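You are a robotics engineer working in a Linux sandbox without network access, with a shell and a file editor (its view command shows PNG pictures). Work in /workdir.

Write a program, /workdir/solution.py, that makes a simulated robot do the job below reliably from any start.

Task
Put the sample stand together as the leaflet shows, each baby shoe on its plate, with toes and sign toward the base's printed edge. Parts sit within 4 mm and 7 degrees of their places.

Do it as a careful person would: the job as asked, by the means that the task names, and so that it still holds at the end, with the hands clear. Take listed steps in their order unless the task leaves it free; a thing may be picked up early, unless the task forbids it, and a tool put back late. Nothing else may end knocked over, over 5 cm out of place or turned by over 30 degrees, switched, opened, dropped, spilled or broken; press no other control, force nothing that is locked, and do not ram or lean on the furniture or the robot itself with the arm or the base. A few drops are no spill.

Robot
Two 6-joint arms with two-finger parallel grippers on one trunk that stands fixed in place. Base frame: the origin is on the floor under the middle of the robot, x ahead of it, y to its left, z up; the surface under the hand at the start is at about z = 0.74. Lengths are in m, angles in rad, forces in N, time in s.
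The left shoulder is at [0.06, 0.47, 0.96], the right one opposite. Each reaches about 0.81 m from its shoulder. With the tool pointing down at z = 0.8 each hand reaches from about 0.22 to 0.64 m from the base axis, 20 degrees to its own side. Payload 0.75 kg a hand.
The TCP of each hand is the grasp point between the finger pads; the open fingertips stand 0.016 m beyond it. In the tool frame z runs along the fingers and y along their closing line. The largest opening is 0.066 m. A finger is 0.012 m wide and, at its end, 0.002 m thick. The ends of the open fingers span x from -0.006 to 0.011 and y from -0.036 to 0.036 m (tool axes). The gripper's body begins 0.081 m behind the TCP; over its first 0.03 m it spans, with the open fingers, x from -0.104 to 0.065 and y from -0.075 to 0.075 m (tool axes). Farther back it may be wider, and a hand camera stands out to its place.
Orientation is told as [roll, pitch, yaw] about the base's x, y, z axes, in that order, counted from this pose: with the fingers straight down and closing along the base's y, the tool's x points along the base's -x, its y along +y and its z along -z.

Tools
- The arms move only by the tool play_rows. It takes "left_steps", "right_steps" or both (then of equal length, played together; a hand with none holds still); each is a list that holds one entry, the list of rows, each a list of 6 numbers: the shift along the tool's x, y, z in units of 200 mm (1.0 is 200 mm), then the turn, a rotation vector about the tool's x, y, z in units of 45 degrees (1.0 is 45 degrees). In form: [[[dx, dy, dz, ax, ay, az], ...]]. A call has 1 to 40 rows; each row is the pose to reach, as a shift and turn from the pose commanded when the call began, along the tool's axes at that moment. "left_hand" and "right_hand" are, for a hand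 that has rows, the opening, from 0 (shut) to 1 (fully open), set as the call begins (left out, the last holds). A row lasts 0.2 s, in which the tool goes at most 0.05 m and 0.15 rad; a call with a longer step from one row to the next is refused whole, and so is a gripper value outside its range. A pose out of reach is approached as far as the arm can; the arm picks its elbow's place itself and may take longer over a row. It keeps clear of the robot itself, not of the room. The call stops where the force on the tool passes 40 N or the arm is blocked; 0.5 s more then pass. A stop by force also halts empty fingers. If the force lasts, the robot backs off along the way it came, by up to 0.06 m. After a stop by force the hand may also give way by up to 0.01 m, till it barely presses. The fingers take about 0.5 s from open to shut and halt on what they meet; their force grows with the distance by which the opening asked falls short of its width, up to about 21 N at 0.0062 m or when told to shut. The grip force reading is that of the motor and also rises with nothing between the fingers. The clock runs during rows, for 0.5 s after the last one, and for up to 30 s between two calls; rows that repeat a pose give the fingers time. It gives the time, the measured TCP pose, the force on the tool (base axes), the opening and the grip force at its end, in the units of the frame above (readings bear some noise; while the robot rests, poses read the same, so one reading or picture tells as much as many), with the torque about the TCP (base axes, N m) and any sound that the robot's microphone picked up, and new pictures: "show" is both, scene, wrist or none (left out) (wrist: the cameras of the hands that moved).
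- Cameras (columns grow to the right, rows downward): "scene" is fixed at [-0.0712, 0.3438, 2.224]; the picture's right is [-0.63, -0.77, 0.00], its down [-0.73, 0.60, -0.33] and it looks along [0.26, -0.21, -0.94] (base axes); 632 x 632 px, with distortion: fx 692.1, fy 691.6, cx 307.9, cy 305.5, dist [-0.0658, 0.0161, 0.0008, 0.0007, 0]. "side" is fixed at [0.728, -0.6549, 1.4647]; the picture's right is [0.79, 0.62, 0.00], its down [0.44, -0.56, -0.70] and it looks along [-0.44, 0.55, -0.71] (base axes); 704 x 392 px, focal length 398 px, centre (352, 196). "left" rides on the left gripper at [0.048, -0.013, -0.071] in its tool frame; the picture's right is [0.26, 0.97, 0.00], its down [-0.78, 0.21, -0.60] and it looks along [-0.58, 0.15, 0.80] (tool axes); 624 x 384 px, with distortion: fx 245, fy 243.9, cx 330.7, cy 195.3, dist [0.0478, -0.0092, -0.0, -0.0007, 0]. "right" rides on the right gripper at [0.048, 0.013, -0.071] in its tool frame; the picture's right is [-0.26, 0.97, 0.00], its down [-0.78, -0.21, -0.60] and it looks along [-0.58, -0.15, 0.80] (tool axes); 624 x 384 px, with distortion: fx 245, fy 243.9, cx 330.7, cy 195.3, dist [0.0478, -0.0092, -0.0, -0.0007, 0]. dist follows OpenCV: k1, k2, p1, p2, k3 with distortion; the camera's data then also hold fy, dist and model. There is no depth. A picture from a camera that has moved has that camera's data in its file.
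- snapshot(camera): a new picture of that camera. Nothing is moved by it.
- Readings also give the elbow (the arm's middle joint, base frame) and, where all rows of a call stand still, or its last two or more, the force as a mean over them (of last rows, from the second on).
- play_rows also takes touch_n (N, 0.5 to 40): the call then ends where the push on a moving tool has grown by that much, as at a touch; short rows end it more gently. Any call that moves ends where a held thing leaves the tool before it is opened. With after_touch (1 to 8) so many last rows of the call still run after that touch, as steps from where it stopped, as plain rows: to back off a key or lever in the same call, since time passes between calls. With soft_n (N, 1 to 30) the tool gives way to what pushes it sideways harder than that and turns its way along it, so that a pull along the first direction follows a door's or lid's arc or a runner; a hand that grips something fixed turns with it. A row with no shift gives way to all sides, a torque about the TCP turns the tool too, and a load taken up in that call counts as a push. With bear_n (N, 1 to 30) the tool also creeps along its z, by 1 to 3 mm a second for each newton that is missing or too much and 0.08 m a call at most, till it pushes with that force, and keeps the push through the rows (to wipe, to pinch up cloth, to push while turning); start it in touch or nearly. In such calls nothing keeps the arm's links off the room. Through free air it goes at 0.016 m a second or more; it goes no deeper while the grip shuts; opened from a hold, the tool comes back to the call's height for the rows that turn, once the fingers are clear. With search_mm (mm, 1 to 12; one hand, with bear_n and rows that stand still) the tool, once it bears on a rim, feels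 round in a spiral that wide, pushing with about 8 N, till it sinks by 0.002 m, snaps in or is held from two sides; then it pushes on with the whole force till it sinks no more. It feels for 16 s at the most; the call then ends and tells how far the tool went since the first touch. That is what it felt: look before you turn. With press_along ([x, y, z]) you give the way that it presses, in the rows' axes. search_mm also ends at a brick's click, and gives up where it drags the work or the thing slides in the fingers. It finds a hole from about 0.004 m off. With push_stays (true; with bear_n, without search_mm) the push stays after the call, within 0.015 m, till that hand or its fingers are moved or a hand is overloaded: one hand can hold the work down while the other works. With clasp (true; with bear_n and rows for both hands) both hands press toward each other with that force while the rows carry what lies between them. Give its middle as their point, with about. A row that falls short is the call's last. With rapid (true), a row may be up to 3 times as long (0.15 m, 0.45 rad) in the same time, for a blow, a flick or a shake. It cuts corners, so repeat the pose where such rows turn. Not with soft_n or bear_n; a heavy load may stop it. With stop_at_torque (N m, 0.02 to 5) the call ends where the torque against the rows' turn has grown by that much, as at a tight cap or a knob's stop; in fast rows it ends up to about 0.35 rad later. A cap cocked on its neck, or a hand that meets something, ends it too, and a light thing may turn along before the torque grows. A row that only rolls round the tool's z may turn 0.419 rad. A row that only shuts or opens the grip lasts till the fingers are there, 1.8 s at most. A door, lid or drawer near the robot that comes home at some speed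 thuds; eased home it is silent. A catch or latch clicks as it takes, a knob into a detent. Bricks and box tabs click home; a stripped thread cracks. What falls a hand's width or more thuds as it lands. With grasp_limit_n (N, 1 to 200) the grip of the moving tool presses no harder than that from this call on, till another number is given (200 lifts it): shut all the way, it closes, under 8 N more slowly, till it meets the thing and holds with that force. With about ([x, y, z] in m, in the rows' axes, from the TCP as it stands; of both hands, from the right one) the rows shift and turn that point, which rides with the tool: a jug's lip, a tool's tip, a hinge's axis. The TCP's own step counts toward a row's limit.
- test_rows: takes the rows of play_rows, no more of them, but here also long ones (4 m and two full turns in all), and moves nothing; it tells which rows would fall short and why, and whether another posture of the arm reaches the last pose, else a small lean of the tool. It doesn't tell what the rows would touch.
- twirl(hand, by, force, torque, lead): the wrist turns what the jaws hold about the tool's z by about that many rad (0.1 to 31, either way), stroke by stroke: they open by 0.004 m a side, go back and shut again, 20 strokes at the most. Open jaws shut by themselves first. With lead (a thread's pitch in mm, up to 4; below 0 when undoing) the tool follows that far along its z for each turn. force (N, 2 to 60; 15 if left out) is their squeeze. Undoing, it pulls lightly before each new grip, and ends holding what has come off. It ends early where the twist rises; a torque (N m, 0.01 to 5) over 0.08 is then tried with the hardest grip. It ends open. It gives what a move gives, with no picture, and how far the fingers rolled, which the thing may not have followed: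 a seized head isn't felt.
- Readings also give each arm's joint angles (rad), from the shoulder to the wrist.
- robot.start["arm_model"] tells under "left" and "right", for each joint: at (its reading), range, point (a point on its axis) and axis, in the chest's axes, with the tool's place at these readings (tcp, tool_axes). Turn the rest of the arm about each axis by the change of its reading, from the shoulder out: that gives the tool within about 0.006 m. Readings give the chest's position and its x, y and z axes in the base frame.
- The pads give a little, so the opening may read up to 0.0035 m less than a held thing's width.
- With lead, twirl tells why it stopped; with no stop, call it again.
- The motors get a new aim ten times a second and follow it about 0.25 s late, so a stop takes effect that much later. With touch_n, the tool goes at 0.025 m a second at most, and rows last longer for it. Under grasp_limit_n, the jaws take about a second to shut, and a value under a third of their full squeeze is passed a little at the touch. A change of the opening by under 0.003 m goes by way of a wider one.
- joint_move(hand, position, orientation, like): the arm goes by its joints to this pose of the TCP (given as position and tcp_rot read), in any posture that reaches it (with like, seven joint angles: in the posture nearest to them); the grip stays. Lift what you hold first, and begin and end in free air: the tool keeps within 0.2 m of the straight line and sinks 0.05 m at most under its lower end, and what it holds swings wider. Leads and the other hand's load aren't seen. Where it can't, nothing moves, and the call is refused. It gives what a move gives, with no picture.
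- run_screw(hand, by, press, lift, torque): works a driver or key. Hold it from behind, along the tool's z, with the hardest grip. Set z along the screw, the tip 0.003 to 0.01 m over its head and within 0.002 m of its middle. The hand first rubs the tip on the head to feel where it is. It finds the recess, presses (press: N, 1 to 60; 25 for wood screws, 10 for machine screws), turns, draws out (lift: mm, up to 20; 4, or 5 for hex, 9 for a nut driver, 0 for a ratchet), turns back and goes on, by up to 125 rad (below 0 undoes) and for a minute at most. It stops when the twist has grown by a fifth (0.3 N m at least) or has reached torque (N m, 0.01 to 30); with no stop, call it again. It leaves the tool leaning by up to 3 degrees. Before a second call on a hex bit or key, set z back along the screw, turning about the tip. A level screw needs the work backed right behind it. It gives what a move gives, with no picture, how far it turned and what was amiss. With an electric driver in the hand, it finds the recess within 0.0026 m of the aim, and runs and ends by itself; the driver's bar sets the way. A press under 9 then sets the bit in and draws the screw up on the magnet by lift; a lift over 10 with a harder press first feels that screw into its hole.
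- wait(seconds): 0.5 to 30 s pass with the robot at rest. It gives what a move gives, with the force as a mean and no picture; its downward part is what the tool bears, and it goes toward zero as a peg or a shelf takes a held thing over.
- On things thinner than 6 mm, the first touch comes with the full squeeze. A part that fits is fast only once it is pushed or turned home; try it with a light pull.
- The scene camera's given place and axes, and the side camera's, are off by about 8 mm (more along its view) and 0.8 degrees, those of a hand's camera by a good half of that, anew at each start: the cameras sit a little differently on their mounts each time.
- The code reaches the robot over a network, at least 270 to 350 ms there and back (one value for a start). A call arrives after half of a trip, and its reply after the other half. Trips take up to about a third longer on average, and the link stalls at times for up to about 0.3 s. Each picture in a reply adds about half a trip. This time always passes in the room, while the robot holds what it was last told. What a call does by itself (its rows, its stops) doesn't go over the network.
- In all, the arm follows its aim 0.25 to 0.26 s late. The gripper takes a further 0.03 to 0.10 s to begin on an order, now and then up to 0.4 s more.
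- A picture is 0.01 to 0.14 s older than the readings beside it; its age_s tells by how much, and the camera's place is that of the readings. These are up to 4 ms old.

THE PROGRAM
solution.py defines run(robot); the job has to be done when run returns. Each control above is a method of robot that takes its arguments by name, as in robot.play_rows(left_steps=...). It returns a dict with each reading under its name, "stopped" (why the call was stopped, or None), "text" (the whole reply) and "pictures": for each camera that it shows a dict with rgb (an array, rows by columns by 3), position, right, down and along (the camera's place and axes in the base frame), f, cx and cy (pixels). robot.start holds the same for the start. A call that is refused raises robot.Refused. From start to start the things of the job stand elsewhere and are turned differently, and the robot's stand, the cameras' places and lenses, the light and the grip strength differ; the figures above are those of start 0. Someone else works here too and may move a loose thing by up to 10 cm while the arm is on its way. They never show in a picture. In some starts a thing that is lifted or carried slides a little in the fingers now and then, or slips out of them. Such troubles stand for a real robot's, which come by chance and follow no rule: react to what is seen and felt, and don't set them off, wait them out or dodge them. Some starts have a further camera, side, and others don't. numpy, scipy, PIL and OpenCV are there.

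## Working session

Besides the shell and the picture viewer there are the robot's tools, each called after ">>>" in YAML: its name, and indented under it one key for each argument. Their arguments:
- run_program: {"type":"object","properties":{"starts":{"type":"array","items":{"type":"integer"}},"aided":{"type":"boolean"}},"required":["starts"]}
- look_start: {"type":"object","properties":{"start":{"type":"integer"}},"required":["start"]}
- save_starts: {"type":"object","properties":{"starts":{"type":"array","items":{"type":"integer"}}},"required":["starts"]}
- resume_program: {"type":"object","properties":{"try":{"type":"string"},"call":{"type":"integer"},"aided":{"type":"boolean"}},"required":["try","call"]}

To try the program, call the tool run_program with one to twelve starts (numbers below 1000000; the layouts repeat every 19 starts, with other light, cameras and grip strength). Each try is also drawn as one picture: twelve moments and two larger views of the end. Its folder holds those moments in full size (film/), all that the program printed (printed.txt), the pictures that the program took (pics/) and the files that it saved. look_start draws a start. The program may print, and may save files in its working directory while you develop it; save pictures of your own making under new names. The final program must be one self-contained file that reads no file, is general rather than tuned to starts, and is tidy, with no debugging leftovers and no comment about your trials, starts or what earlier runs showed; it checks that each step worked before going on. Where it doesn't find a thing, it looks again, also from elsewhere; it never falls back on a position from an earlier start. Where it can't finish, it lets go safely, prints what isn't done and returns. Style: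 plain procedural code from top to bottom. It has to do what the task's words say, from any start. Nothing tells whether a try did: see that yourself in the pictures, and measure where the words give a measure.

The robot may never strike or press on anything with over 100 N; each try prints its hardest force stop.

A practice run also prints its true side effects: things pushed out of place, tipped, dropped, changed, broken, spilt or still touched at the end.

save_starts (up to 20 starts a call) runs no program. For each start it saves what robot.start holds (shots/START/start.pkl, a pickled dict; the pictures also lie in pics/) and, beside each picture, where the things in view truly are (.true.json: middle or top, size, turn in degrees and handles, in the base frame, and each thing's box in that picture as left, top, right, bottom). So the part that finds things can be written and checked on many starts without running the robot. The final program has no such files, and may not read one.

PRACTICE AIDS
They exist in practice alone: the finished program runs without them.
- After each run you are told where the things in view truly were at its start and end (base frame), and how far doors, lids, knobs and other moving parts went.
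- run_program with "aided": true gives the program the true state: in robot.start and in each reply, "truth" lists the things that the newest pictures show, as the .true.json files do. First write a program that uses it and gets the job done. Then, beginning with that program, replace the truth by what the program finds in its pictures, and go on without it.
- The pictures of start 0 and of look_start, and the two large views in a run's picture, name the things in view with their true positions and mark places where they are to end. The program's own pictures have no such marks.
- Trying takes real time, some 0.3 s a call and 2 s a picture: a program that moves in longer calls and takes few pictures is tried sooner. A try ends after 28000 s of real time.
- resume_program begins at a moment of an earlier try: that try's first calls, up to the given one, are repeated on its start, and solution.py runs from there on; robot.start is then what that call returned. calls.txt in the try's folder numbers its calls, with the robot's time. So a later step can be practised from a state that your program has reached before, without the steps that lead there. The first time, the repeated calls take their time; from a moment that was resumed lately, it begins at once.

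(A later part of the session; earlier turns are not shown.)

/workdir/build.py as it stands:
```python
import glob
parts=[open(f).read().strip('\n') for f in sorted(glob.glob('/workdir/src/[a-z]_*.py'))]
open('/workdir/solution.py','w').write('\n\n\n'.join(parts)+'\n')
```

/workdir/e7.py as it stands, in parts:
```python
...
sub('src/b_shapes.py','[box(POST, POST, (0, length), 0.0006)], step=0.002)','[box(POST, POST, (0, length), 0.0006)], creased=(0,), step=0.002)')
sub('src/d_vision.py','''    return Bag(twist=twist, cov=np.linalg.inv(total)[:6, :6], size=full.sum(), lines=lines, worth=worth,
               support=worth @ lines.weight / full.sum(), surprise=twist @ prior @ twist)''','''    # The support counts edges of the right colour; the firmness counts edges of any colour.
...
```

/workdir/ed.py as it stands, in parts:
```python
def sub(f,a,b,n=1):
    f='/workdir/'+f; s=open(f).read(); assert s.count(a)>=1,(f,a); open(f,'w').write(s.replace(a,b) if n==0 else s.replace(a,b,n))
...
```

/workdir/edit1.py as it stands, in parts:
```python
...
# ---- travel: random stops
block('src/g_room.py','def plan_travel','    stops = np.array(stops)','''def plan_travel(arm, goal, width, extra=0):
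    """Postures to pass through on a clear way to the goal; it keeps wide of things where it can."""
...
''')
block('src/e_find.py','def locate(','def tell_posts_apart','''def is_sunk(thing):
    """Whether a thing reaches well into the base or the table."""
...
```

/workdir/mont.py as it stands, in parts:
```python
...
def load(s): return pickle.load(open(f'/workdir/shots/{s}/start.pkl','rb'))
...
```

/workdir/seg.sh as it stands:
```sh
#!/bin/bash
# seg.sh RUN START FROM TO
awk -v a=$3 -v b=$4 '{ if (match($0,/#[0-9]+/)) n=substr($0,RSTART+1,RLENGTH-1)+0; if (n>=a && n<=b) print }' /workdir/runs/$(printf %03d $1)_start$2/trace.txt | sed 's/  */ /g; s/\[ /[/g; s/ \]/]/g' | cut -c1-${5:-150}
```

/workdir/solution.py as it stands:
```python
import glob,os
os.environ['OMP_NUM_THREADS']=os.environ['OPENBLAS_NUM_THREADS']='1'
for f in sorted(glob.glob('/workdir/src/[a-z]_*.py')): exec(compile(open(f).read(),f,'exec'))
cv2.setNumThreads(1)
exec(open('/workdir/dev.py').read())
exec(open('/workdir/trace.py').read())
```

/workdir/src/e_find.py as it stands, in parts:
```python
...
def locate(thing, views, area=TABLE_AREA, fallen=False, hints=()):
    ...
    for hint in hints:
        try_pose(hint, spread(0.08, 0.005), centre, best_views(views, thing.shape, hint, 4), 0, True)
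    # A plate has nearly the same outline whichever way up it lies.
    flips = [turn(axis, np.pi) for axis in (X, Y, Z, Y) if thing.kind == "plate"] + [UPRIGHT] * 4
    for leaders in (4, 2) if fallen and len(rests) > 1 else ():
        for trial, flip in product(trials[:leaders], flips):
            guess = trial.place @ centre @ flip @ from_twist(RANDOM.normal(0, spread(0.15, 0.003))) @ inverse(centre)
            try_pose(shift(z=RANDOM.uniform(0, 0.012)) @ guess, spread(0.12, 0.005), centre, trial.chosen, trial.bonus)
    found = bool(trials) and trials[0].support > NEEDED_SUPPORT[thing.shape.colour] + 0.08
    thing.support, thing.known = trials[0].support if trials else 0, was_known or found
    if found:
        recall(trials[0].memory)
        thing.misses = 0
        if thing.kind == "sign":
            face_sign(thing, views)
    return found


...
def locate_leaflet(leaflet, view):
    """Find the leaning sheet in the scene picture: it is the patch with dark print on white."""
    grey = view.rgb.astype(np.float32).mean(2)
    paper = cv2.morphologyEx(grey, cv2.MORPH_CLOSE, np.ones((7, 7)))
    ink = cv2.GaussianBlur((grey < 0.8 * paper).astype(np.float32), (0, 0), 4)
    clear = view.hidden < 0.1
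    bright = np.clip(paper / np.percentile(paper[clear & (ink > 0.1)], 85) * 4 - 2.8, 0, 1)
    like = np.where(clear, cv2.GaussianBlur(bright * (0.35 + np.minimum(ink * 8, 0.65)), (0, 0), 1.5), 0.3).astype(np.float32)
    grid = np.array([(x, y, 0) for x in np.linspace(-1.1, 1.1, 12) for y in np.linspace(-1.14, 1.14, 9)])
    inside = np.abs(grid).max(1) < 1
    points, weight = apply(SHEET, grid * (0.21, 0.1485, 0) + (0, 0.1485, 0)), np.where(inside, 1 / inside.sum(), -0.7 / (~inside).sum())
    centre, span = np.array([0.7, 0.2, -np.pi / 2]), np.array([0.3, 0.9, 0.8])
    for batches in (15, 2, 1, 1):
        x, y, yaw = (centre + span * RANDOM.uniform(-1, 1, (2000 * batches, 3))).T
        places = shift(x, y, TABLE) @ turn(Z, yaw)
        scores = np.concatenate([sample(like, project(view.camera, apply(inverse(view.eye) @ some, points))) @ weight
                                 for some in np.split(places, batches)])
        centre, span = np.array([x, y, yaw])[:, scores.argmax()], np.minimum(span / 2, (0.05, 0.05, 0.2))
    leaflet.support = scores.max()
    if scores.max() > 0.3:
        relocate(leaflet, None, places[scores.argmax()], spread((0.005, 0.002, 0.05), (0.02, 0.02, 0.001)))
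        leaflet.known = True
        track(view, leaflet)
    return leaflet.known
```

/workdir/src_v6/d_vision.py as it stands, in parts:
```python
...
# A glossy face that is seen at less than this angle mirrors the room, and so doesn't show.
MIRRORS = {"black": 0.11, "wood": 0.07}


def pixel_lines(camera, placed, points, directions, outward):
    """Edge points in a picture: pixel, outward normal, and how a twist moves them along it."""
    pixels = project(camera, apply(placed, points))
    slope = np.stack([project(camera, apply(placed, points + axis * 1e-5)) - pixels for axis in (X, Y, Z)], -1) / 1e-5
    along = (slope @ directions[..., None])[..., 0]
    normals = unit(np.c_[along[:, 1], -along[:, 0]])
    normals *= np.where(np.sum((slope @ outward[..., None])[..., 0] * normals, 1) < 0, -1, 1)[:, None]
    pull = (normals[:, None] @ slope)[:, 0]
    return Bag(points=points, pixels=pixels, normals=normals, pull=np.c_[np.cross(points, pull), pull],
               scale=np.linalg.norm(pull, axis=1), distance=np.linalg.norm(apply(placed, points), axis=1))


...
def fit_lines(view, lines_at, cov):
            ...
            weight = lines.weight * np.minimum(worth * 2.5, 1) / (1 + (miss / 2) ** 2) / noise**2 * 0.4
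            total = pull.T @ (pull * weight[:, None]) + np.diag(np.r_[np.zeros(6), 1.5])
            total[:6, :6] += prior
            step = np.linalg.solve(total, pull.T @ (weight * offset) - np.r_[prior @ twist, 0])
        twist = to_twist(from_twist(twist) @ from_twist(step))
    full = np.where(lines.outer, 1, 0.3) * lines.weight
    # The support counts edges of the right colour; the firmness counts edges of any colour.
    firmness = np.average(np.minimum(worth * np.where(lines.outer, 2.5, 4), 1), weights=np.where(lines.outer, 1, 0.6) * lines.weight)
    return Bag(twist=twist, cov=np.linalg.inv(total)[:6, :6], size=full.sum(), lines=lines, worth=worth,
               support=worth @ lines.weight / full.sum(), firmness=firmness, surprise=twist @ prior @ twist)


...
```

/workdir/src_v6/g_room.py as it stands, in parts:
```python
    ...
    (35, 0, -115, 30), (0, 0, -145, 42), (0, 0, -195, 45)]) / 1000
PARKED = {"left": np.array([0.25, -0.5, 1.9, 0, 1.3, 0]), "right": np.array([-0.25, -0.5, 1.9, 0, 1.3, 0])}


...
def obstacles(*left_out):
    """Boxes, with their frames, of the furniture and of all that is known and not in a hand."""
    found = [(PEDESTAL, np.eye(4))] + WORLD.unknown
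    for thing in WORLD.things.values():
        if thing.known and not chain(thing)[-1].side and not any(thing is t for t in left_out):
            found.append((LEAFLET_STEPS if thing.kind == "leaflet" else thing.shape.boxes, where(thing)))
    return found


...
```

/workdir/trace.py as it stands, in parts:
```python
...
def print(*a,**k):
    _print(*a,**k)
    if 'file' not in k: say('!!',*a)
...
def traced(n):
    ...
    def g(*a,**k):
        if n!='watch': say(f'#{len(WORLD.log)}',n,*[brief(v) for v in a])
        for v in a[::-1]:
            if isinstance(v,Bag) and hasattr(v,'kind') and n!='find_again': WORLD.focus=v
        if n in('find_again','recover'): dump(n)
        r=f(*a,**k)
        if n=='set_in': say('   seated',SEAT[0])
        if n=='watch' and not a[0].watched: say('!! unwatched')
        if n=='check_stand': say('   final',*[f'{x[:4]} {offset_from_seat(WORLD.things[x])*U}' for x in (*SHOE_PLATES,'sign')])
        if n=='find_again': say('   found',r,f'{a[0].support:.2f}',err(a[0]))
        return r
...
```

```bash
cd /workdir; cp -r src src_v7; python3 sm.py 27 | cut -c1-170 | grep -v 'put right\|stand is put'; grep -h 'pick .* sign grip' runs/027*/trace.txt; python3 - <<'E'
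import pickle,glob
for d in sorted(glob.glob('/workdir/runs/027*')):
    st,log=pickle.load(open(d+'/log.pkl','rb')); B=[(t['centre'][:2],t['yaw'],t['tilt']) for n,a,r in log for t in r.get('truth',[]) if t['name']=='sign block']
    print(d[-3:],B[0],B[-1],max(b[2] for b in B))
E
```

```text
===== 57 real 1237 cpu 174 MB 381
#37  found 
 #135 hold MOVED[ -2.5 0.2 -0.1 -0.3 -5.1 -20.2] w15.2 | sign p T82/1 (3,-2,-0)y-1t2 | base T89/1 (1,-1,-0)y-1t0
#374 pass_over right hand sign [305.4  25.2 946.2] grip (-20,0,52)p50s
  rounds {}
  end:  shoe p (-1,2,1)y-1t0; yellow (-0,1,0)y-1t0; pink b (-1,-0,0)y0t0; light  (0,-0,1)y0t0; purple (-0,0,1)y-1t0;
===== 60 real 1315 cpu 169 MB 307
#36  found 
 #81 hold MOVED[-0.3 5.8 0.3 -3.3 -0.2 1. ] w14.5 | short T85/0,T76/4 (1,-1,-0)y-0t13 | base T69/0,T74/2 (5,-5,-0)y-1t0
124 !! base move [-34.6  20. ] [486.2 240.4]
 #126 conf MOVED[ 0. 0. -1.6 5.5 5.2 -0. ] w15.0 | medium T67/2 (-2,3,-0)y-1t6 | base T86/2 (6,-4,-0)y-0t0
240 !! the middle plate isn't seen where it was
242    found True 0.69 (2,2,1)y-0t0
#423 pass_over right hand sign [420.9  40.1 946.5] grip (-20,0,52)p40s
  rounds {'short post': 17, 'sign post': 6}
  end:  yellow (0,1,0)y1t0; pink b (-1,1,0)y0t0; light  (0,-0,1)y0t0; purple (-0,0,1)y2t0;
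===== 64 real 1231 cpu 157 MB 336
#36  found 
95 !! base move [-39.4   6.9] [528.5 140.5]
 #97 conf MOVED[-0. 0. 2. -5.5 -4.3 0. ] w14.8 | medium T47/1 (-1,3,-0)y-0t5 | base T91/3 (-2,1,-0)y0t0
 #209 hold MOVED[-1.5 0.7 0.7 -0.3 6.2 -1. ] w50.7 | middle T85/14 (1,1,-0)y-0t2 | base T87/0 (-1,0,-0)y1t0
 #319 hold MOVED[-0.5 0.1 0.3 -0.2 4.7 -2.2] w43.8 | pink s T63/2 (1,0,2)y0t1 | middle - (1,-0,0)y-0t0
 #344 hold MOVED[ -0.4 -0.5 -0.8 0.6 -3.9 -10. ] w43.5 | yellow T72/5 (2,-2,0)y0t1 | low pl - (1,-0,0)y-0t0
#372 pass_over right hand sign [332.5  43.2 932.3] grip (-40,0,52)p0s0
  rounds {'middle plate': 5}
  end:  yellow (-1,-1,0)y0t0; pink b (-1,0,0)y1t0; light  (-0,-0,1)y1t0; purple (-1,-1,1)y1t0;
===== 74 real 1231 cpu 165 MB 426
#36  found 
 #364 hold MOVED[ 0.2 2.9 -0.7 -0.7 2.5 8.3] w3.7 | sign T65/13 (-4,-2,0)y-0t22 | sign p - (-1,-1,0)y-1t0
#364 pass_over right hand sign [444.2 -89.  939.2] grip (-20,0,52)p60s
  rounds {}
  end:  yellow (1,1,0)y0t0; pink b (1,0,0)y0t0; light  (-0,0,1)y0t0; purple (1,1,1)y0t0;
===== 80 real 1322 cpu 179 MB 511
#35  found 
98 !! base move [-39.4   6.9] [517.9 207.6]
 #100 conf MOVED[-0. 0. 3.1 -9.1 1.4 -0. ] w15.6 | medium F34/5 (-2,1,0)y-2t6 | base T77/3 (6,1,-0)y-0t0
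#116 put left hand long post [396.7 496.5 740. ]
 #210 hold MOVED[ 6.4 -0.1 0. -0. 1.3 0.5] w52.0 | low pl T79/10,T60/2 (1,2,-0)y-0t6 | base T75/0,- (5,-1,-0)y-0t0
#406 pass_over right hand sign [332.5  43.2 932.3] grip (-20,0,52)p10s
  rounds {'medium post': 6, 'low plate': 6}
  end:  yellow (-0,-1,0)y0t0; pink b (0,0,0)y-1t0; light  (0,1,1)y1t0; purple (-1,0,1)y0t0;
===== 84 real 1341 cpu 185 MB 500
#35  found 
60 !! base move [-34.6  20. ] [492.1 187.5]
 #62 conf MOVED[ 0. -0. -2.2 6.6 -1.8 -0. ] w14.8 | medium T63/1 (2,1,-1)y1t5 | base T81/3 (1,-2,-0)y-1t0
#105 put left hand short post [440.1 472.3 740. ]
 #125 hold MOVED[-0.1 -0. 0. 0.1 -6.3 4.7] w15.1 | short T76/2,F33/4 (1,3,3)y-1t1 | base T54/5,T84/0 (1,-2,-0)y-1t0
 #127 hold MOVED[ 8. -0.1 -0.4 0.1 2.6 1.6] w15.1 | short T65/0,T46/5 (2,5,3)y-1t9 | base T63/1,T70/0 (1,-3,-0)y-1t0
 #138 hold MOVED[-6. -0.2 0.3 0.1 0.1 -1.9] w15.1 | short T74/1,T48/23 (1,2,3)y-1t14 | base T58/3,T75/1 (1,-3,-0)y-1t0
321 !! the yellow shoe isn't seen where it was
323    found True 0.62 (-1,1,1)y0t0
#412 pass_over right hand sign [377.2  59.3 932.2] grip (-20,0,52)p40s
  rounds {'short post': 6, 'sign post': 6, 'middle plate': 5}
  end:  yellow (-0,-0,0)y-1t0; pink b (-1,-0,0)y0t0; light  (-1,-1,1)y0t0; purple (1,0,1)y0t0;
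===== 103 real 1338 cpu 193 MB 529
#34  found 
#105 put left hand short post [677.2 399.5 740. ]
197 !! the left hand was stopped: stopped in row 9 (left hand): the held thing left the tool; the commanded pose is now the measured one
208    found True 0.61 (2,-1,2)y-0t0
 #288 hold MOVED[-1. -0.1 0.3 0.1 6.4 -0.3] w51.3 | high p T59/3 (-0,-1,0)y-1t1 | base T87/0 (1,-2,-0)y-1t0
 #323 hold MOVED[-2.3 -0.1 0.1 0.1 3. -4.9] w43.0 | blue s T71/2 (0,0,-1)y-0t2 | high p - (-1,-2,-0)y-1t0
#434 pass_over right hand sign [377.2  59.3 932.2] grip (-20,0,52)p40s
  rounds {'short post': 6, 'low plate': 5, 'high plate': 5}
  end:  yellow (-1,0,0)y0t0; pink b (-0,-0,0)y1t0; light  (0,-0,2)y0t1; purple (1,0,1)y0t0;
#424 pick right hand sign grip (40,0,52)p45s2.8
#366 pick right hand sign grip (60,-0,52)p25s0.0
#413 pick right hand sign grip (20,0,52)p50s0.0
#363 pick right hand sign grip (40,0,52)p50s0.0
#356 pick right hand sign grip (60,-0,52)p25s0.0
#398 pick right hand sign grip (40,0,52)p65s1.6
#402 pick right hand sign grip (60,0,52)p45s0.0
103 ([0.631, -0.092], -76.0, 0) ([0.645, -0.092], -92.0, 0) 2
t57 ([0.491, -0.133], -107.0, 0) ([0.469, -0.127], -95.0, 0) 0
t60 ([0.584, -0.085], -106.0, 0) ([0.583, -0.085], -106.0, 0) 0
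t64 ([0.572, -0.145], -74.0, 0) ([0.572, -0.145], -74.0, 0) 0
t74 ([0.58, -0.076], -60.0, 0) ([0.601, -0.061], -72.0, 0) 11
t80 ([0.596, -0.082], -80.0, 0) ([0.606, -0.08], -96.0, 0) 0
t84 ([0.631, -0.092], -76.0, 0) ([0.664, -0.083], -100.0, 0) 1
```

```bash
cd /workdir; ./seg.sh 27 60 47 95 120 | grep -v '^ #[0-9]* at' ; ./seg.sh 27 60 55 92 80 | grep ' at ' | awk '{printf "%s%s %s %s; ", $1,$6,$7,$8}'; echo; ./seg.sh 27 103 192 209 130
```

```text
 #47 hold w14.5 | short T74/0,T84/1 (1,-0,0)y-0t1 | base T67/1,T82/1 (5,-5,-0)y-1t0
 #49 hold w14.5 | short T81/0,T77/1 (1,-1,-0)y-1t8 | base T68/1,T75/1 (5,-5,-0)y-1t0
 #51 hold w14.5 | short T63/0,T73/1 (1,-0,0)y-1t9 | base T68/1,T77/1 (5,-5,-0)y-1t0
 #64 hold w14.5 | short T82/0,T82/1 (1,-0,0)y-2t7 | base T68/0,T75/0 (5,-5,-0)y-1t0
 #66 hold w14.5 | short T78/0,T79/0 (1,0,-0)y-2t8 | base T67/0,T69/1 (5,-5,-0)y-1t0
 #81 hold MOVED[-0.3 5.8 0.3 -3.3 -0.2 1.] w14.5 | short T85/0,T76/4 (1,-1,-0)y-0t13 | base T69/0,T74/2 (5,-5,-0)y-1t0
 #83 hold w14.5 | short T78/0,T79/1 (1,-0,0)y-1t8 | base T66/1,T70/1 (5,-5,-0)y-1t0
#55-1.3 -2.3 18.9]; #561.4 1.6 20.1]; #571.3 1.4 19.5]; #581.7 0.7 19.8]; #591.3 0.8 19.3]; #601.6 1.7 19.9]; #611.5 1.6 19.4]; #721.8 2.9 19.1]; #73-1.9 -2.1 20.7]; #741.3 0.9 19.5]; #75-3.5 -3.6 19.5]; #76-1.6 0.7 19.2]; #77-4.5 -4.9 19.6]; #78-1.5 0.7 19.2]; #87-1.4 1.6 19.]; #88-0.6 -0.4 19.8]; #890.5 0.6 15.6]; #900.4 0.1 10.9]; #910.1 0.2 5.7]; #920.5 0.7 1.1]; 
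 #192 look w36.0 | sign p T75/9,T71/1 (1,-0,0)y-1t0 | base T70/0,T82/0 (2,-2,-1)y-0t0
 seated [-0. 0.1 -0.3 0.2 0.4 0.9]
#192 pick left hand low plate grip (0,-12,16)p0s0.0
 #195 conf w65.9 | low pl T77/4 (1,0,1)y1t0
 #196 conf w65.9 | low pl T78/2 (1,0,1)y1t0
 #197 look w65.9 | low pl T78/2 (1,0,1)y1t0
!! the left hand was stopped: stopped in row 9 (left hand): the held thing left the tool; the commanded pose is now the measured o
#201 recover
#204 find_again low plate
 #205 look w36.0 | low pl - -
 #206 look w36.0 | low pl - -
 #207 look w36.0 | low pl T70/3 (1,-1,1)y-0t0
 #208 look w36.0 | low pl T71/1 (1,-0,1)y-0t0
 found True 0.61 (2,-1,2)y-0t0
#208 pick left hand low plate grip (0,-12,16)p0s0.0
 #209 conf w65.9 | low pl T79/3 (1,-0,2)y-0t0
```

```bash
cd /workdir; python3 - <<'E'
exec(open('ed.py').read())
sub('src/e_find.py','    thing.support, thing.known = trials[0].support if trials else 0, was_known or found\n','    thing.known = was_known or found\n')
sub('src/e_find.py','    leaflet.support = scores.max()\n','')
sub('trace.py',"f'{a[0].support:.2f}',","")
s=open('src/d_vision.py').read()
line=[l for l in s.split('\n') if l.startswith('NEEDED_SUPPORT')][0]
sub('src/d_vision.py',line+'\n\n\n','')
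sub('src/d_vision.py','MIRRORS = {"black": 0.11, "wood": 0.07}\n','''MIRRORS = {"black": 0.11, "wood": 0.07}
# The share of its outline that has to lie on edges of its colour for a thing to count as seen.
NEEDED_SUPPORT = {"white": 0.25, "paper": 0.15, "wood": 0.4, "plate": 0.3, "black": 0.35, "slate": 0.3,
                  "sign": 0.3, "yellow": 0.33, "pink": 0.33, "blue": 0.33}
''')
s=open('src/g_room.py').read()
line=[l for l in s.split('\n') if l.startswith('LEAFLET_STEPS')][0]
sub('src/g_room.py',line+'\n\n\n','')
sub('src/g_room.py','PARKED = {','# Boxes that cover the leaning leaflet and what is behind it.\n'+line+'\nPARKED = {')
E
python3 build.py; python3 -m pyflakes solution.py 2>&1 | head; python3 - <<'E'
import ast,re
s=open('/workdir/solution.py').read(); t=ast.parse(s)
names=[n.name for n in t.body if isinstance(n,(ast.FunctionDef,ast.ClassDef))]+[x.id for n in t.body if isinstance(n,ast.Assign) for tg in n.targets for x in ast.walk(tg) if isinstance(x,ast.Name)]+[a.asname or a.name for n in t.body if isinstance(n,(ast.Import,ast.ImportFrom)) for a in n.names]
print('unused',[n for n in set(names) if len(re.findall(r'\b'+n+r'\b',s))<2])
for f in ast.walk(t):
    if isinstance(f,ast.FunctionDef):
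        st={x.id for x in ast.walk(f) if isinstance(x,ast.Name) and isinstance(x.ctx,ast.Store)}|{a.arg for a in f.args.args}; ld={x.id for x in ast.walk(f) if isinstance(x,ast.Name) and isinstance(x.ctx,ast.Load)}
        if st-ld-{'_'}: print(f.name,st-ld-{'_'})
at={x.attr for x in ast.walk(t) if isinstance(x,ast.Attribute) and isinstance(x.ctx,ast.Store)}|{k.arg for x in ast.walk(t) if isinstance(x,ast.Call) and getattr(x.func,'id','')=='Bag' for k in x.keywords if k.arg}
print('attrs',at-{x.attr for x in ast.walk(t) if isinstance(x,ast.Attribute) and isinstance(x.ctx,ast.Load)})
L=s.split('\n'); print(len(L),[sum(len(l)>n for l in L) for n in (120,125,130,135,140)])
E
grep -n '.\{131,\}' src/*.py | cut -c5-
```

```text
python3.13: No module named pyflakes
unused ['run']
novelty {'sight'}
attrs {'points', 'lines', 'worth'}
2473 [40, 20, 12, 6, 1]
b_shapes.py:87:                rows = [start + (end - start) * share, unit(end - start), left[..., :3], right[..., :3], left[..., 3] != right[..., 3]]
b_shapes.py:165:    (273, 419, 547, 630, 657, 625, 545, 415, 270), (251, 372, 490, 573, 596, 568, 489, 367, 248)]).reshape(3, 2, 9).transpose(1, 2, 0) / 10000
b_shapes.py:177:    cells = [dark] + [sole] * 3 + [np.where(column < 9, heel, upper)] + [upper] * 3 + [np.where(column < 15, collar, upper)] * 5 + [dark]
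d_vision.py:235:        soft = cv2.GaussianBlur(cv2.dilate(score, np.ones((1, 2 * int(blur * 0.7) + 1))), (int(blur * 2.5) * 2 + 1, 1), blur * 0.7)
d_vision.py:286:    firmness = np.average(np.minimum(worth * np.where(lines.outer, 2.5, 4), 1), weights=np.where(lines.outer, 1, 0.6) * lines.weight)
e_find.py:89:            kernel = -inside / (inside.sum() + 1e-6) / 2 if z > top else inside / (inside.sum() + 1e-6) - ring / (ring.sum() + 1e-6)
e_find.py:284:    points, weight = apply(SHEET, grid * (0.21, 0.1485, 0) + (0, 0.1485, 0)), np.where(inside, 1 / inside.sum(), -0.7 / (~inside).sum())
i_plan.py:249:            step.grip, step.place = some_grips(grips, taken), passing_place(part, holder, some_grips(grips, [0, taken]), aloft, blocks)
i_plan.py:300:    on_base = {name: box_gaps(relative(things[name], things["base"])[:3, 3] * (1, 1, 0), SHAPES["base"].boxes) < 0.01 for name in names}
j_act.py:9:    spins = np.pi / 8 * np.array((-3, -2, -1, 1, 2, 3, 4) if thing.kind == "sign post" else (-1, 1, 2) if thing.kind in POST_LENGTH else ())
j_act.py:10:    if not track_afresh(views, thing, thing.local @ turn(Z, spins), spread((0.01, 0.01, 0.12), (0.005, 0.005, 0.002)), loyalty=0.06):
j_act.py:71:        measure((adjoint(inverse(pinch)) @ sensitivity(part, arm))[[0, 2, 4]], miss[[0, 2, 4]], np.multiply((0.012, 0.012, 0.0005), soft))
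```

```bash
cd /workdir; python3 - <<'E'
exec(open('ed.py').read())
sub('src/d_vision.py',', size=full.sum(), lines=lines, worth=worth,\n',', size=full.sum(),\n')
sub('src/d_vision.py','return Bag(points=points, pixels=pixels,','return Bag(pixels=pixels,')
s=open('dev.py').read()
s+='''
_ep,_ne,_fl=edge_profiles,nearest_edges,fit_lines; _K=Bag()
def edge_profiles(view,lines,reach): _K.lines=lines; return _ep(view,lines,reach)
def nearest_edges(*a): r=_ne(*a); _K.worth=r[1]; return r
def fit_lines(*a):
    f=_fl(*a)
    if f: f.lines,f.worth=_K.lines,_K.worth
    return f
'''
open('dev.py','w').write(s)
E
grep -n '.\{121,\}' src/*.py | sed 's/^src\/\(.\)[a-z_]*.py/\1/; s/: */:/2'
```

```text
b:87:rows = [start + (end - start) * share, unit(end - start), left[..., :3], right[..., :3], left[..., 3] != right[..., 3]]
b:112:"""Add edges of a shape against the dark: rims, given by their ends, step and face, and the mouths of square holes."""
b:151:(-641, -612, -522, -375, -228, -126, -108, -87, -73, -66), (-612, -590, -515, -376, -241, -142, -148, -122, -103, -98),
b:165:(273, 419, 547, 630, 657, 625, 545, 415, 270), (251, 372, 490, 573, 596, 568, 489, 367, 248)]).reshape(3, 2, 9).transpose(1, 2, 0) / 10000
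b:177:cells = [dark] + [sole] * 3 + [np.where(column < 9, heel, upper)] + [upper] * 3 + [np.where(column < 15, collar, upper)] * 5 + [dark]
b:183:solids = [points[(low < points[:, 1]) & (points[:, 1] < high)] for low, high in ((-1, -0.01), (-0.025, 0.014), (0.005, 1))]
b:185:return paint(shape, [(body, np.array([np.broadcast_to(row, 54) for row in cells])), (strap, np.full((20, 4), upper)),
d:101:depth = np.minimum(depth, enter_fingers(relative(camera, arm), arm.width, camera.rays, 0.0007 if own else 0.004))
d:183:points, directions, sides, left, right = edges[index, :3], edges[index, 3:6], shape.sides[index], left[index], right[index]
d:210:change = (rgb[:, 10:-6] - rgb[:, 6:-10]) / (rgb[:, 8:-8].mean(2, keepdims=True) * 0.5 + 0.25 * view.camera.white.mean())
d:235:soft = cv2.GaussianBlur(cv2.dilate(score, np.ones((1, 2 * int(blur * 0.7) + 1))), (int(blur * 2.5) * 2 + 1, 1), blur * 0.7)
d:286:firmness = np.average(np.minimum(worth * np.where(lines.outer, 2.5, 4), 1), weights=np.where(lines.outer, 1, 0.6) * lines.weight)
d:309:fit = thing.fit = fit_lines(view, lambda twist: outline(view, thing.shape, placed @ from_twist(twist), blockers), cov)
d:336:view = Bag(camera=camera, rgb=picture["rgb"], hidden=np.zeros((2, 2), np.float32), depth=np.zeros((2, 2), np.float32))
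e:89:kernel = -inside / (inside.sum() + 1e-6) / 2 if z > top else inside / (inside.sum() + 1e-6) - ring / (ring.sum() + 1e-6)
e:105:return WORLD.cov.copy(), [(n, n.parent, (n.error if n.side else n.local).copy(), n.side and n.q) for n in WORLD.nodes]
e:171:return min(points[:, 2].min() - TABLE, box_gaps(apply(inverse(where(base)), points), base.shape.boxes).min()) < -0.008
e:230:relocate(post, None, shift(z=TABLE + 0.002 - post.local[2, 3]) @ post.local, spread((0.002, 0.002, 0.1), 0.003))
e:281:like = np.where(clear, cv2.GaussianBlur(bright * (0.35 + np.minimum(ink * 8, 0.65)), (0, 0), 1.5), 0.3).astype(np.float32)
e:284:points, weight = apply(SHEET, grid * (0.21, 0.1485, 0) + (0, 0.1485, 0)), np.where(inside, 1 / inside.sum(), -0.7 / (~inside).sum())
g:32:return np.concatenate([apply(forward(side, q), balls[:, :3]), centres[..., 2:13, :]], -2), np.r_[balls[:, 3], radii[2:13]]
g:69:square = (centres**2).sum(-1)[..., None] + (others**2).sum(-1)[..., None, :] - 2 * centres @ np.swapaxes(others, -1, -2)
g:116:cost = np.linalg.norm(balls[:, None] - balls, axis=-1).max(-1) + 0.06 * np.abs(stops[:, None] - stops).max(-1) + 0.03
g:133:least = np.minimum(np.minimum(room[i] - 0.002 + 0.1 * gone, room[j] - 0.002 + 0.1 * (gone[-1] - gone)), 0.012)
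g:134:cost[i, j] = cost[j, i] = np.inf if (gaps < least).any() else cost[i, j] + 0.15 * np.sum((1 - gaps / 0.06) ** 2)
h:107:return np.stack(np.meshgrid(*[np.arange(low, high, step) for low, high in area.T], [TABLE + 0.02]), -1).reshape(-1, 3)
h:152:for name in ["sign", "block", *SHOE_PLATES, *PLATE_POSTS, "sign post", "rack", "long post", "medium post", "short post"]:
i:64:rows = [(x, (x / 0.06) ** 2, mild if abs(x) > 0.03 else square) for x in (-0.062, -0.04, -0.02, 0, 0.02, 0.04, 0.062)]
i:65:return 0.046, [((x, 0, 0.052), 0, 0.005, cost, ways) for x, cost, ways in rows + [(-0.06, 4, steep), (0.06, 4, steep)]]
i:114:rows += [(hands[k], held[k], width, costs[k], slant, rough, backs[k]) for k in np.flatnonzero(fits & (backs < 1))]
i:219:start = np.array([grip_costs(arm, where(part)[None], grips, blocks, LIFT, least, coming=True)[0] for arm in arms])
i:249:step.grip, step.place = some_grips(grips, taken), passing_place(part, holder, some_grips(grips, [0, taken]), aloft, blocks)
i:274:costs = [grip_costs(arm, places, grips, posts, HOVER, 0, fine=True) + grips.cost for arm in WORLD.arms.values()]
i:300:on_base = {name: box_gaps(relative(things[name], things["base"])[:3, 3] * (1, 1, 0), SHAPES["base"].boxes) < 0.01 for name in names}
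j:9:spins = np.pi / 8 * np.array((-3, -2, -1, 1, 2, 3, 4) if thing.kind == "sign post" else (-1, 1, 2) if thing.kind in POST_LENGTH else ())
j:10:if not track_afresh(views, thing, thing.local @ turn(Z, spins), spread((0.01, 0.01, 0.12), (0.005, 0.005, 0.002)), loyalty=0.06):
j:59:if not in_fingers(arm, grip) or arm.width > grip.width + (0.012 if grip.rough else 0.004 if grip.width > 0.02 else 0.0015):
j:71:measure((adjoint(inverse(pinch)) @ sensitivity(part, arm))[[0, 2, 4]], miss[[0, 2, 4]], np.multiply((0.012, 0.012, 0.0005), soft))
j:91:ways = [backed_off(where(arm), distance), shift(z=distance) @ where(arm), shift(z=0.02) @ backed_off(where(arm), 0.02)]
j:239:glide(arm, [hand_at(way, 0, np.clip(-entry.depth - 0.0025, was - 0.006, was - 0.003), 0)], 0.002, free=False)
```

```bash
cd /workdir && ls && wc -l src/*.py && grep -n '.\{121,\}' src/*.py | awk '{print length($0)": "$0}' | cut -c1-220
```

```text
a1.txt
a2.txt
all20.pkl
b_shapes_ba.py
ba.py
build.py
c1.py
c2.py
cal.pkl
cal0.py
cal1.py
cal2.py
col.pkl
cu.py
d1.py
dev.py
ds.py
e1.py
e10.py
e2.py
e3.py
e4.py
e5.py
e6.py
e7.py
e8.py
e9.py
ed.py
edit1.py
ex.py
fa.py
fin.py
fing.pkl
fo.py
fo1.txt
fo2.txt
fp.py
fq.py
gl.py
h1.txt
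h2.txt
ho.py
kin.py
ld.py
leaf.pkl
lf.py
lib0.py
lib1.py
m1.py
m2.py
m3.py
m4.py
m5.py
m6.py
m7.py
m8.py
mg.py
mg2.py
mont.py
ov.py
p1.py
pics
pl.py
pl1.txt
pl2.txt
q1.py
q2.py
q3.py
q4.py
q5.py
q6.py
q7.py
q8.py
rs.py
runs
seg.sh
sh.py
sh2.py
shoe_ds.pkl
shoe_fit.pkl
shoe_p.pkl
shoeviews.pkl
shots
sl.py
sm.py
solution.py
solution_dev.py
sp.pkl
sp20.pkl
src
src.pkl
src_v1
src_v2
src_v2.pkl
src_v3
src_v4
src_v5
src_v6
src_v7
st
start0
t1.py
t2.py
t3.py
t4.py
t5.py
t6.py
t7.py
t8.py
t9.py
tr.py
trace.py
trace.txt
v
vis0.py
wr.py
   149 src/a_geometry.py
   217 src/b_shapes.py
   130 src/c_filter.py
   363 src/d_vision.py
   296 src/e_find.py
   118 src/f_motion.py
   148 src/g_room.py
   266 src/h_look.py
   314 src/i_plan.py
   467 src/j_act.py
  2468 total
154: src/b_shapes.py:87:                rows = [start + (end - start) * share, unit(end - start), left[..., :3], right[..., :3], left[..., 3] != right[..., 3]]
142: src/b_shapes.py:112:    """Add edges of a shape against the dark: rims, given by their ends, step and face, and the mouths of square holes."""
143: src/b_shapes.py:151:    (-641, -612, -522, -375, -228, -126, -108, -87, -73, -66), (-612, -590, -515, -376, -241, -142, -148, -122, -103, -98),
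162: src/b_shapes.py:165:    (273, 419, 547, 630, 657, 625, 545, 415, 270), (251, 372, 490, 573, 596, 568, 489, 367, 248)]).reshape(3, 2, 9).transpose(1, 2, 0) / 10000
157: src/b_shapes.py:177:    cells = [dark] + [sole] * 3 + [np.where(column < 9, heel, upper)] + [upper] * 3 + [np.where(column < 15, collar, upper)] * 5 + [dark]
147: src/b_shapes.py:183:    solids = [points[(low < points[:, 1]) & (points[:, 1] < high)] for low, high in ((-1, -0.01), (-0.025, 0.014), (0.005, 1))]
141: src/b_shapes.py:185:    return paint(shape, [(body, np.array([np.broadcast_to(row, 54) for row in cells])), (strap, np.full((20, 4), upper)),
141: src/d_vision.py:101:        depth = np.minimum(depth, enter_fingers(relative(camera, arm), arm.width, camera.rays, 0.0007 if own else 0.004))
147: src/d_vision.py:183:    points, directions, sides, left, right = edges[index, :3], edges[index, 3:6], shape.sides[index], left[index], right[index]
144: src/d_vision.py:210:    change = (rgb[:, 10:-6] - rgb[:, 6:-10]) / (rgb[:, 8:-8].mean(2, keepdims=True) * 0.5 + 0.25 * view.camera.white.mean())
151: src/d_vision.py:235:        soft = cv2.GaussianBlur(cv2.dilate(score, np.ones((1, 2 * int(blur * 0.7) + 1))), (int(blur * 2.5) * 2 + 1, 1), blur * 0.7)
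153: src/d_vision.py:286:    firmness = np.average(np.minimum(worth * np.where(lines.outer, 2.5, 4), 1), weights=np.where(lines.outer, 1, 0.6) * lines.weight)
142: src/d_vision.py:309:    fit = thing.fit = fit_lines(view, lambda twist: outline(view, thing.shape, placed @ from_twist(twist), blockers), cov)
142: src/d_vision.py:336:    view = Bag(camera=camera, rgb=picture["rgb"], hidden=np.zeros((2, 2), np.float32), depth=np.zeros((2, 2), np.float32))
149: src/e_find.py:89:            kernel = -inside / (inside.sum() + 1e-6) / 2 if z > top else inside / (inside.sum() + 1e-6) - ring / (ring.sum() + 1e-6)
140: src/e_find.py:105:    return WORLD.cov.copy(), [(n, n.parent, (n.error if n.side else n.local).copy(), n.side and n.q) for n in WORLD.nodes]
140: src/e_find.py:171:    return min(points[:, 2].min() - TABLE, box_gaps(apply(inverse(where(base)), points), base.shape.boxes).min()) < -0.008
142: src/e_find.py:230:            relocate(post, None, shift(z=TABLE + 0.002 - post.local[2, 3]) @ post.local, spread((0.002, 0.002, 0.1), 0.003))
144: src/e_find.py:281:    like = np.where(clear, cv2.GaussianBlur(bright * (0.35 + np.minimum(ink * 8, 0.65)), (0, 0), 1.5), 0.3).astype(np.float32)
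154: src/e_find.py:284:    points, weight = apply(SHEET, grid * (0.21, 0.1485, 0) + (0, 0.1485, 0)), np.where(inside, 1 / inside.sum(), -0.7 / (~inside).sum())
143: src/g_room.py:32:    return np.concatenate([apply(forward(side, q), balls[:, :3]), centres[..., 2:13, :]], -2), np.r_[balls[:, 3], radii[2:13]]
141: src/g_room.py:69:    square = (centres**2).sum(-1)[..., None] + (others**2).sum(-1)[..., None, :] - 2 * centres @ np.swapaxes(others, -1, -2)
139: src/g_room.py:116:    cost = np.linalg.norm(balls[:, None] - balls, axis=-1).max(-1) + 0.06 * np.abs(stops[:, None] - stops).max(-1) + 0.03
140: src/g_room.py:133:            least = np.minimum(np.minimum(room[i] - 0.002 + 0.1 * gone, room[j] - 0.002 + 0.1 * (gone[-1] - gone)), 0.012)
142: src/g_room.py:134:            cost[i, j] = cost[j, i] = np.inf if (gaps < least).any() else cost[i, j] + 0.15 * np.sum((1 - gaps / 0.06) ** 2)
140: src/h_look.py:107:    return np.stack(np.meshgrid(*[np.arange(low, high, step) for low, high in area.T], [TABLE + 0.02]), -1).reshape(-1, 3)
143: src/h_look.py:152:    for name in ["sign", "block", *SHOE_PLATES, *PLATE_POSTS, "sign post", "rack", "long post", "medium post", "short post"]:
143: src/i_plan.py:64:        rows = [(x, (x / 0.06) ** 2, mild if abs(x) > 0.03 else square) for x in (-0.062, -0.04, -0.02, 0, 0.02, 0.04, 0.062)]
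144: src/i_plan.py:65:        return 0.046, [((x, 0, 0.052), 0, 0.005, cost, ways) for x, cost, ways in rows + [(-0.06, 4, steep), (0.06, 4, steep)]]
144: src/i_plan.py:114:            rows += [(hands[k], held[k], width, costs[k], slant, rough, backs[k]) for k in np.flatnonzero(fits & (backs < 1))]
140: src/i_plan.py:219:        start = np.array([grip_costs(arm, where(part)[None], grips, blocks, LIFT, least, coming=True)[0] for arm in arms])
153: src/i_plan.py:249:            step.grip, step.place = some_grips(grips, taken), passing_place(part, holder, some_grips(grips, [0, taken]), aloft, blocks)
142: src/i_plan.py:274:            costs = [grip_costs(arm, places, grips, posts, HOVER, 0, fine=True) + grips.cost for arm in WORLD.arms.values()]
154: src/i_plan.py:300:    on_base = {name: box_gaps(relative(things[name], things["base"])[:3, 3] * (1, 1, 0), SHAPES["base"].boxes) < 0.01 for name in names}
155: src/j_act.py:9:    spins = np.pi / 8 * np.array((-3, -2, -1, 1, 2, 3, 4) if thing.kind == "sign post" else (-1, 1, 2) if thing.kind in POST_LENGTH else ())
149: src/j_act.py:10:    if not track_afresh(views, thing, thing.local @ turn(Z, spins), spread((0.01, 0.01, 0.12), (0.005, 0.005, 0.002)), loyalty=0.06):
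143: src/j_act.py:59:    if not in_fingers(arm, grip) or arm.width > grip.width + (0.012 if grip.rough else 0.004 if grip.width > 0.02 else 0.0015):
154: src/j_act.py:71:        measure((adjoint(inverse(pinch)) @ sensitivity(part, arm))[[0, 2, 4]], miss[[0, 2, 4]], np.multiply((0.012, 0.012, 0.0005), soft))
139: src/j_act.py:91:    ways = [backed_off(where(arm), distance), shift(z=distance) @ where(arm), shift(z=0.02) @ backed_off(where(arm), 0.02)]
138: src/j_act.py:239:            glide(arm, [hand_at(way, 0, np.clip(-entry.depth - 0.0025, was - 0.006, was - 0.003), 0)], 0.002, free=False)
```

```bash
cd /workdir && cat build.py && cat ed.py
```

```text
import glob
parts=[open(f).read().strip('\n') for f in sorted(glob.glob('/workdir/src/[a-z]_*.py'))]
open('/workdir/solution.py','w').write('\n\n\n'.join(parts)+'\n')
def sub(f,a,b,n=1):
    f='/workdir/'+f; s=open(f).read(); assert s.count(a)>=1,(f,a); open(f,'w').write(s.replace(a,b) if n==0 else s.replace(a,b,n))
def block(f,a,b,new):
    f='/workdir/'+f; s=open(f).read(); i=s.index(a); j=s.index(b,i+1) if b else len(s); open(f,'w').write(s[:i]+new+s[j:])
```

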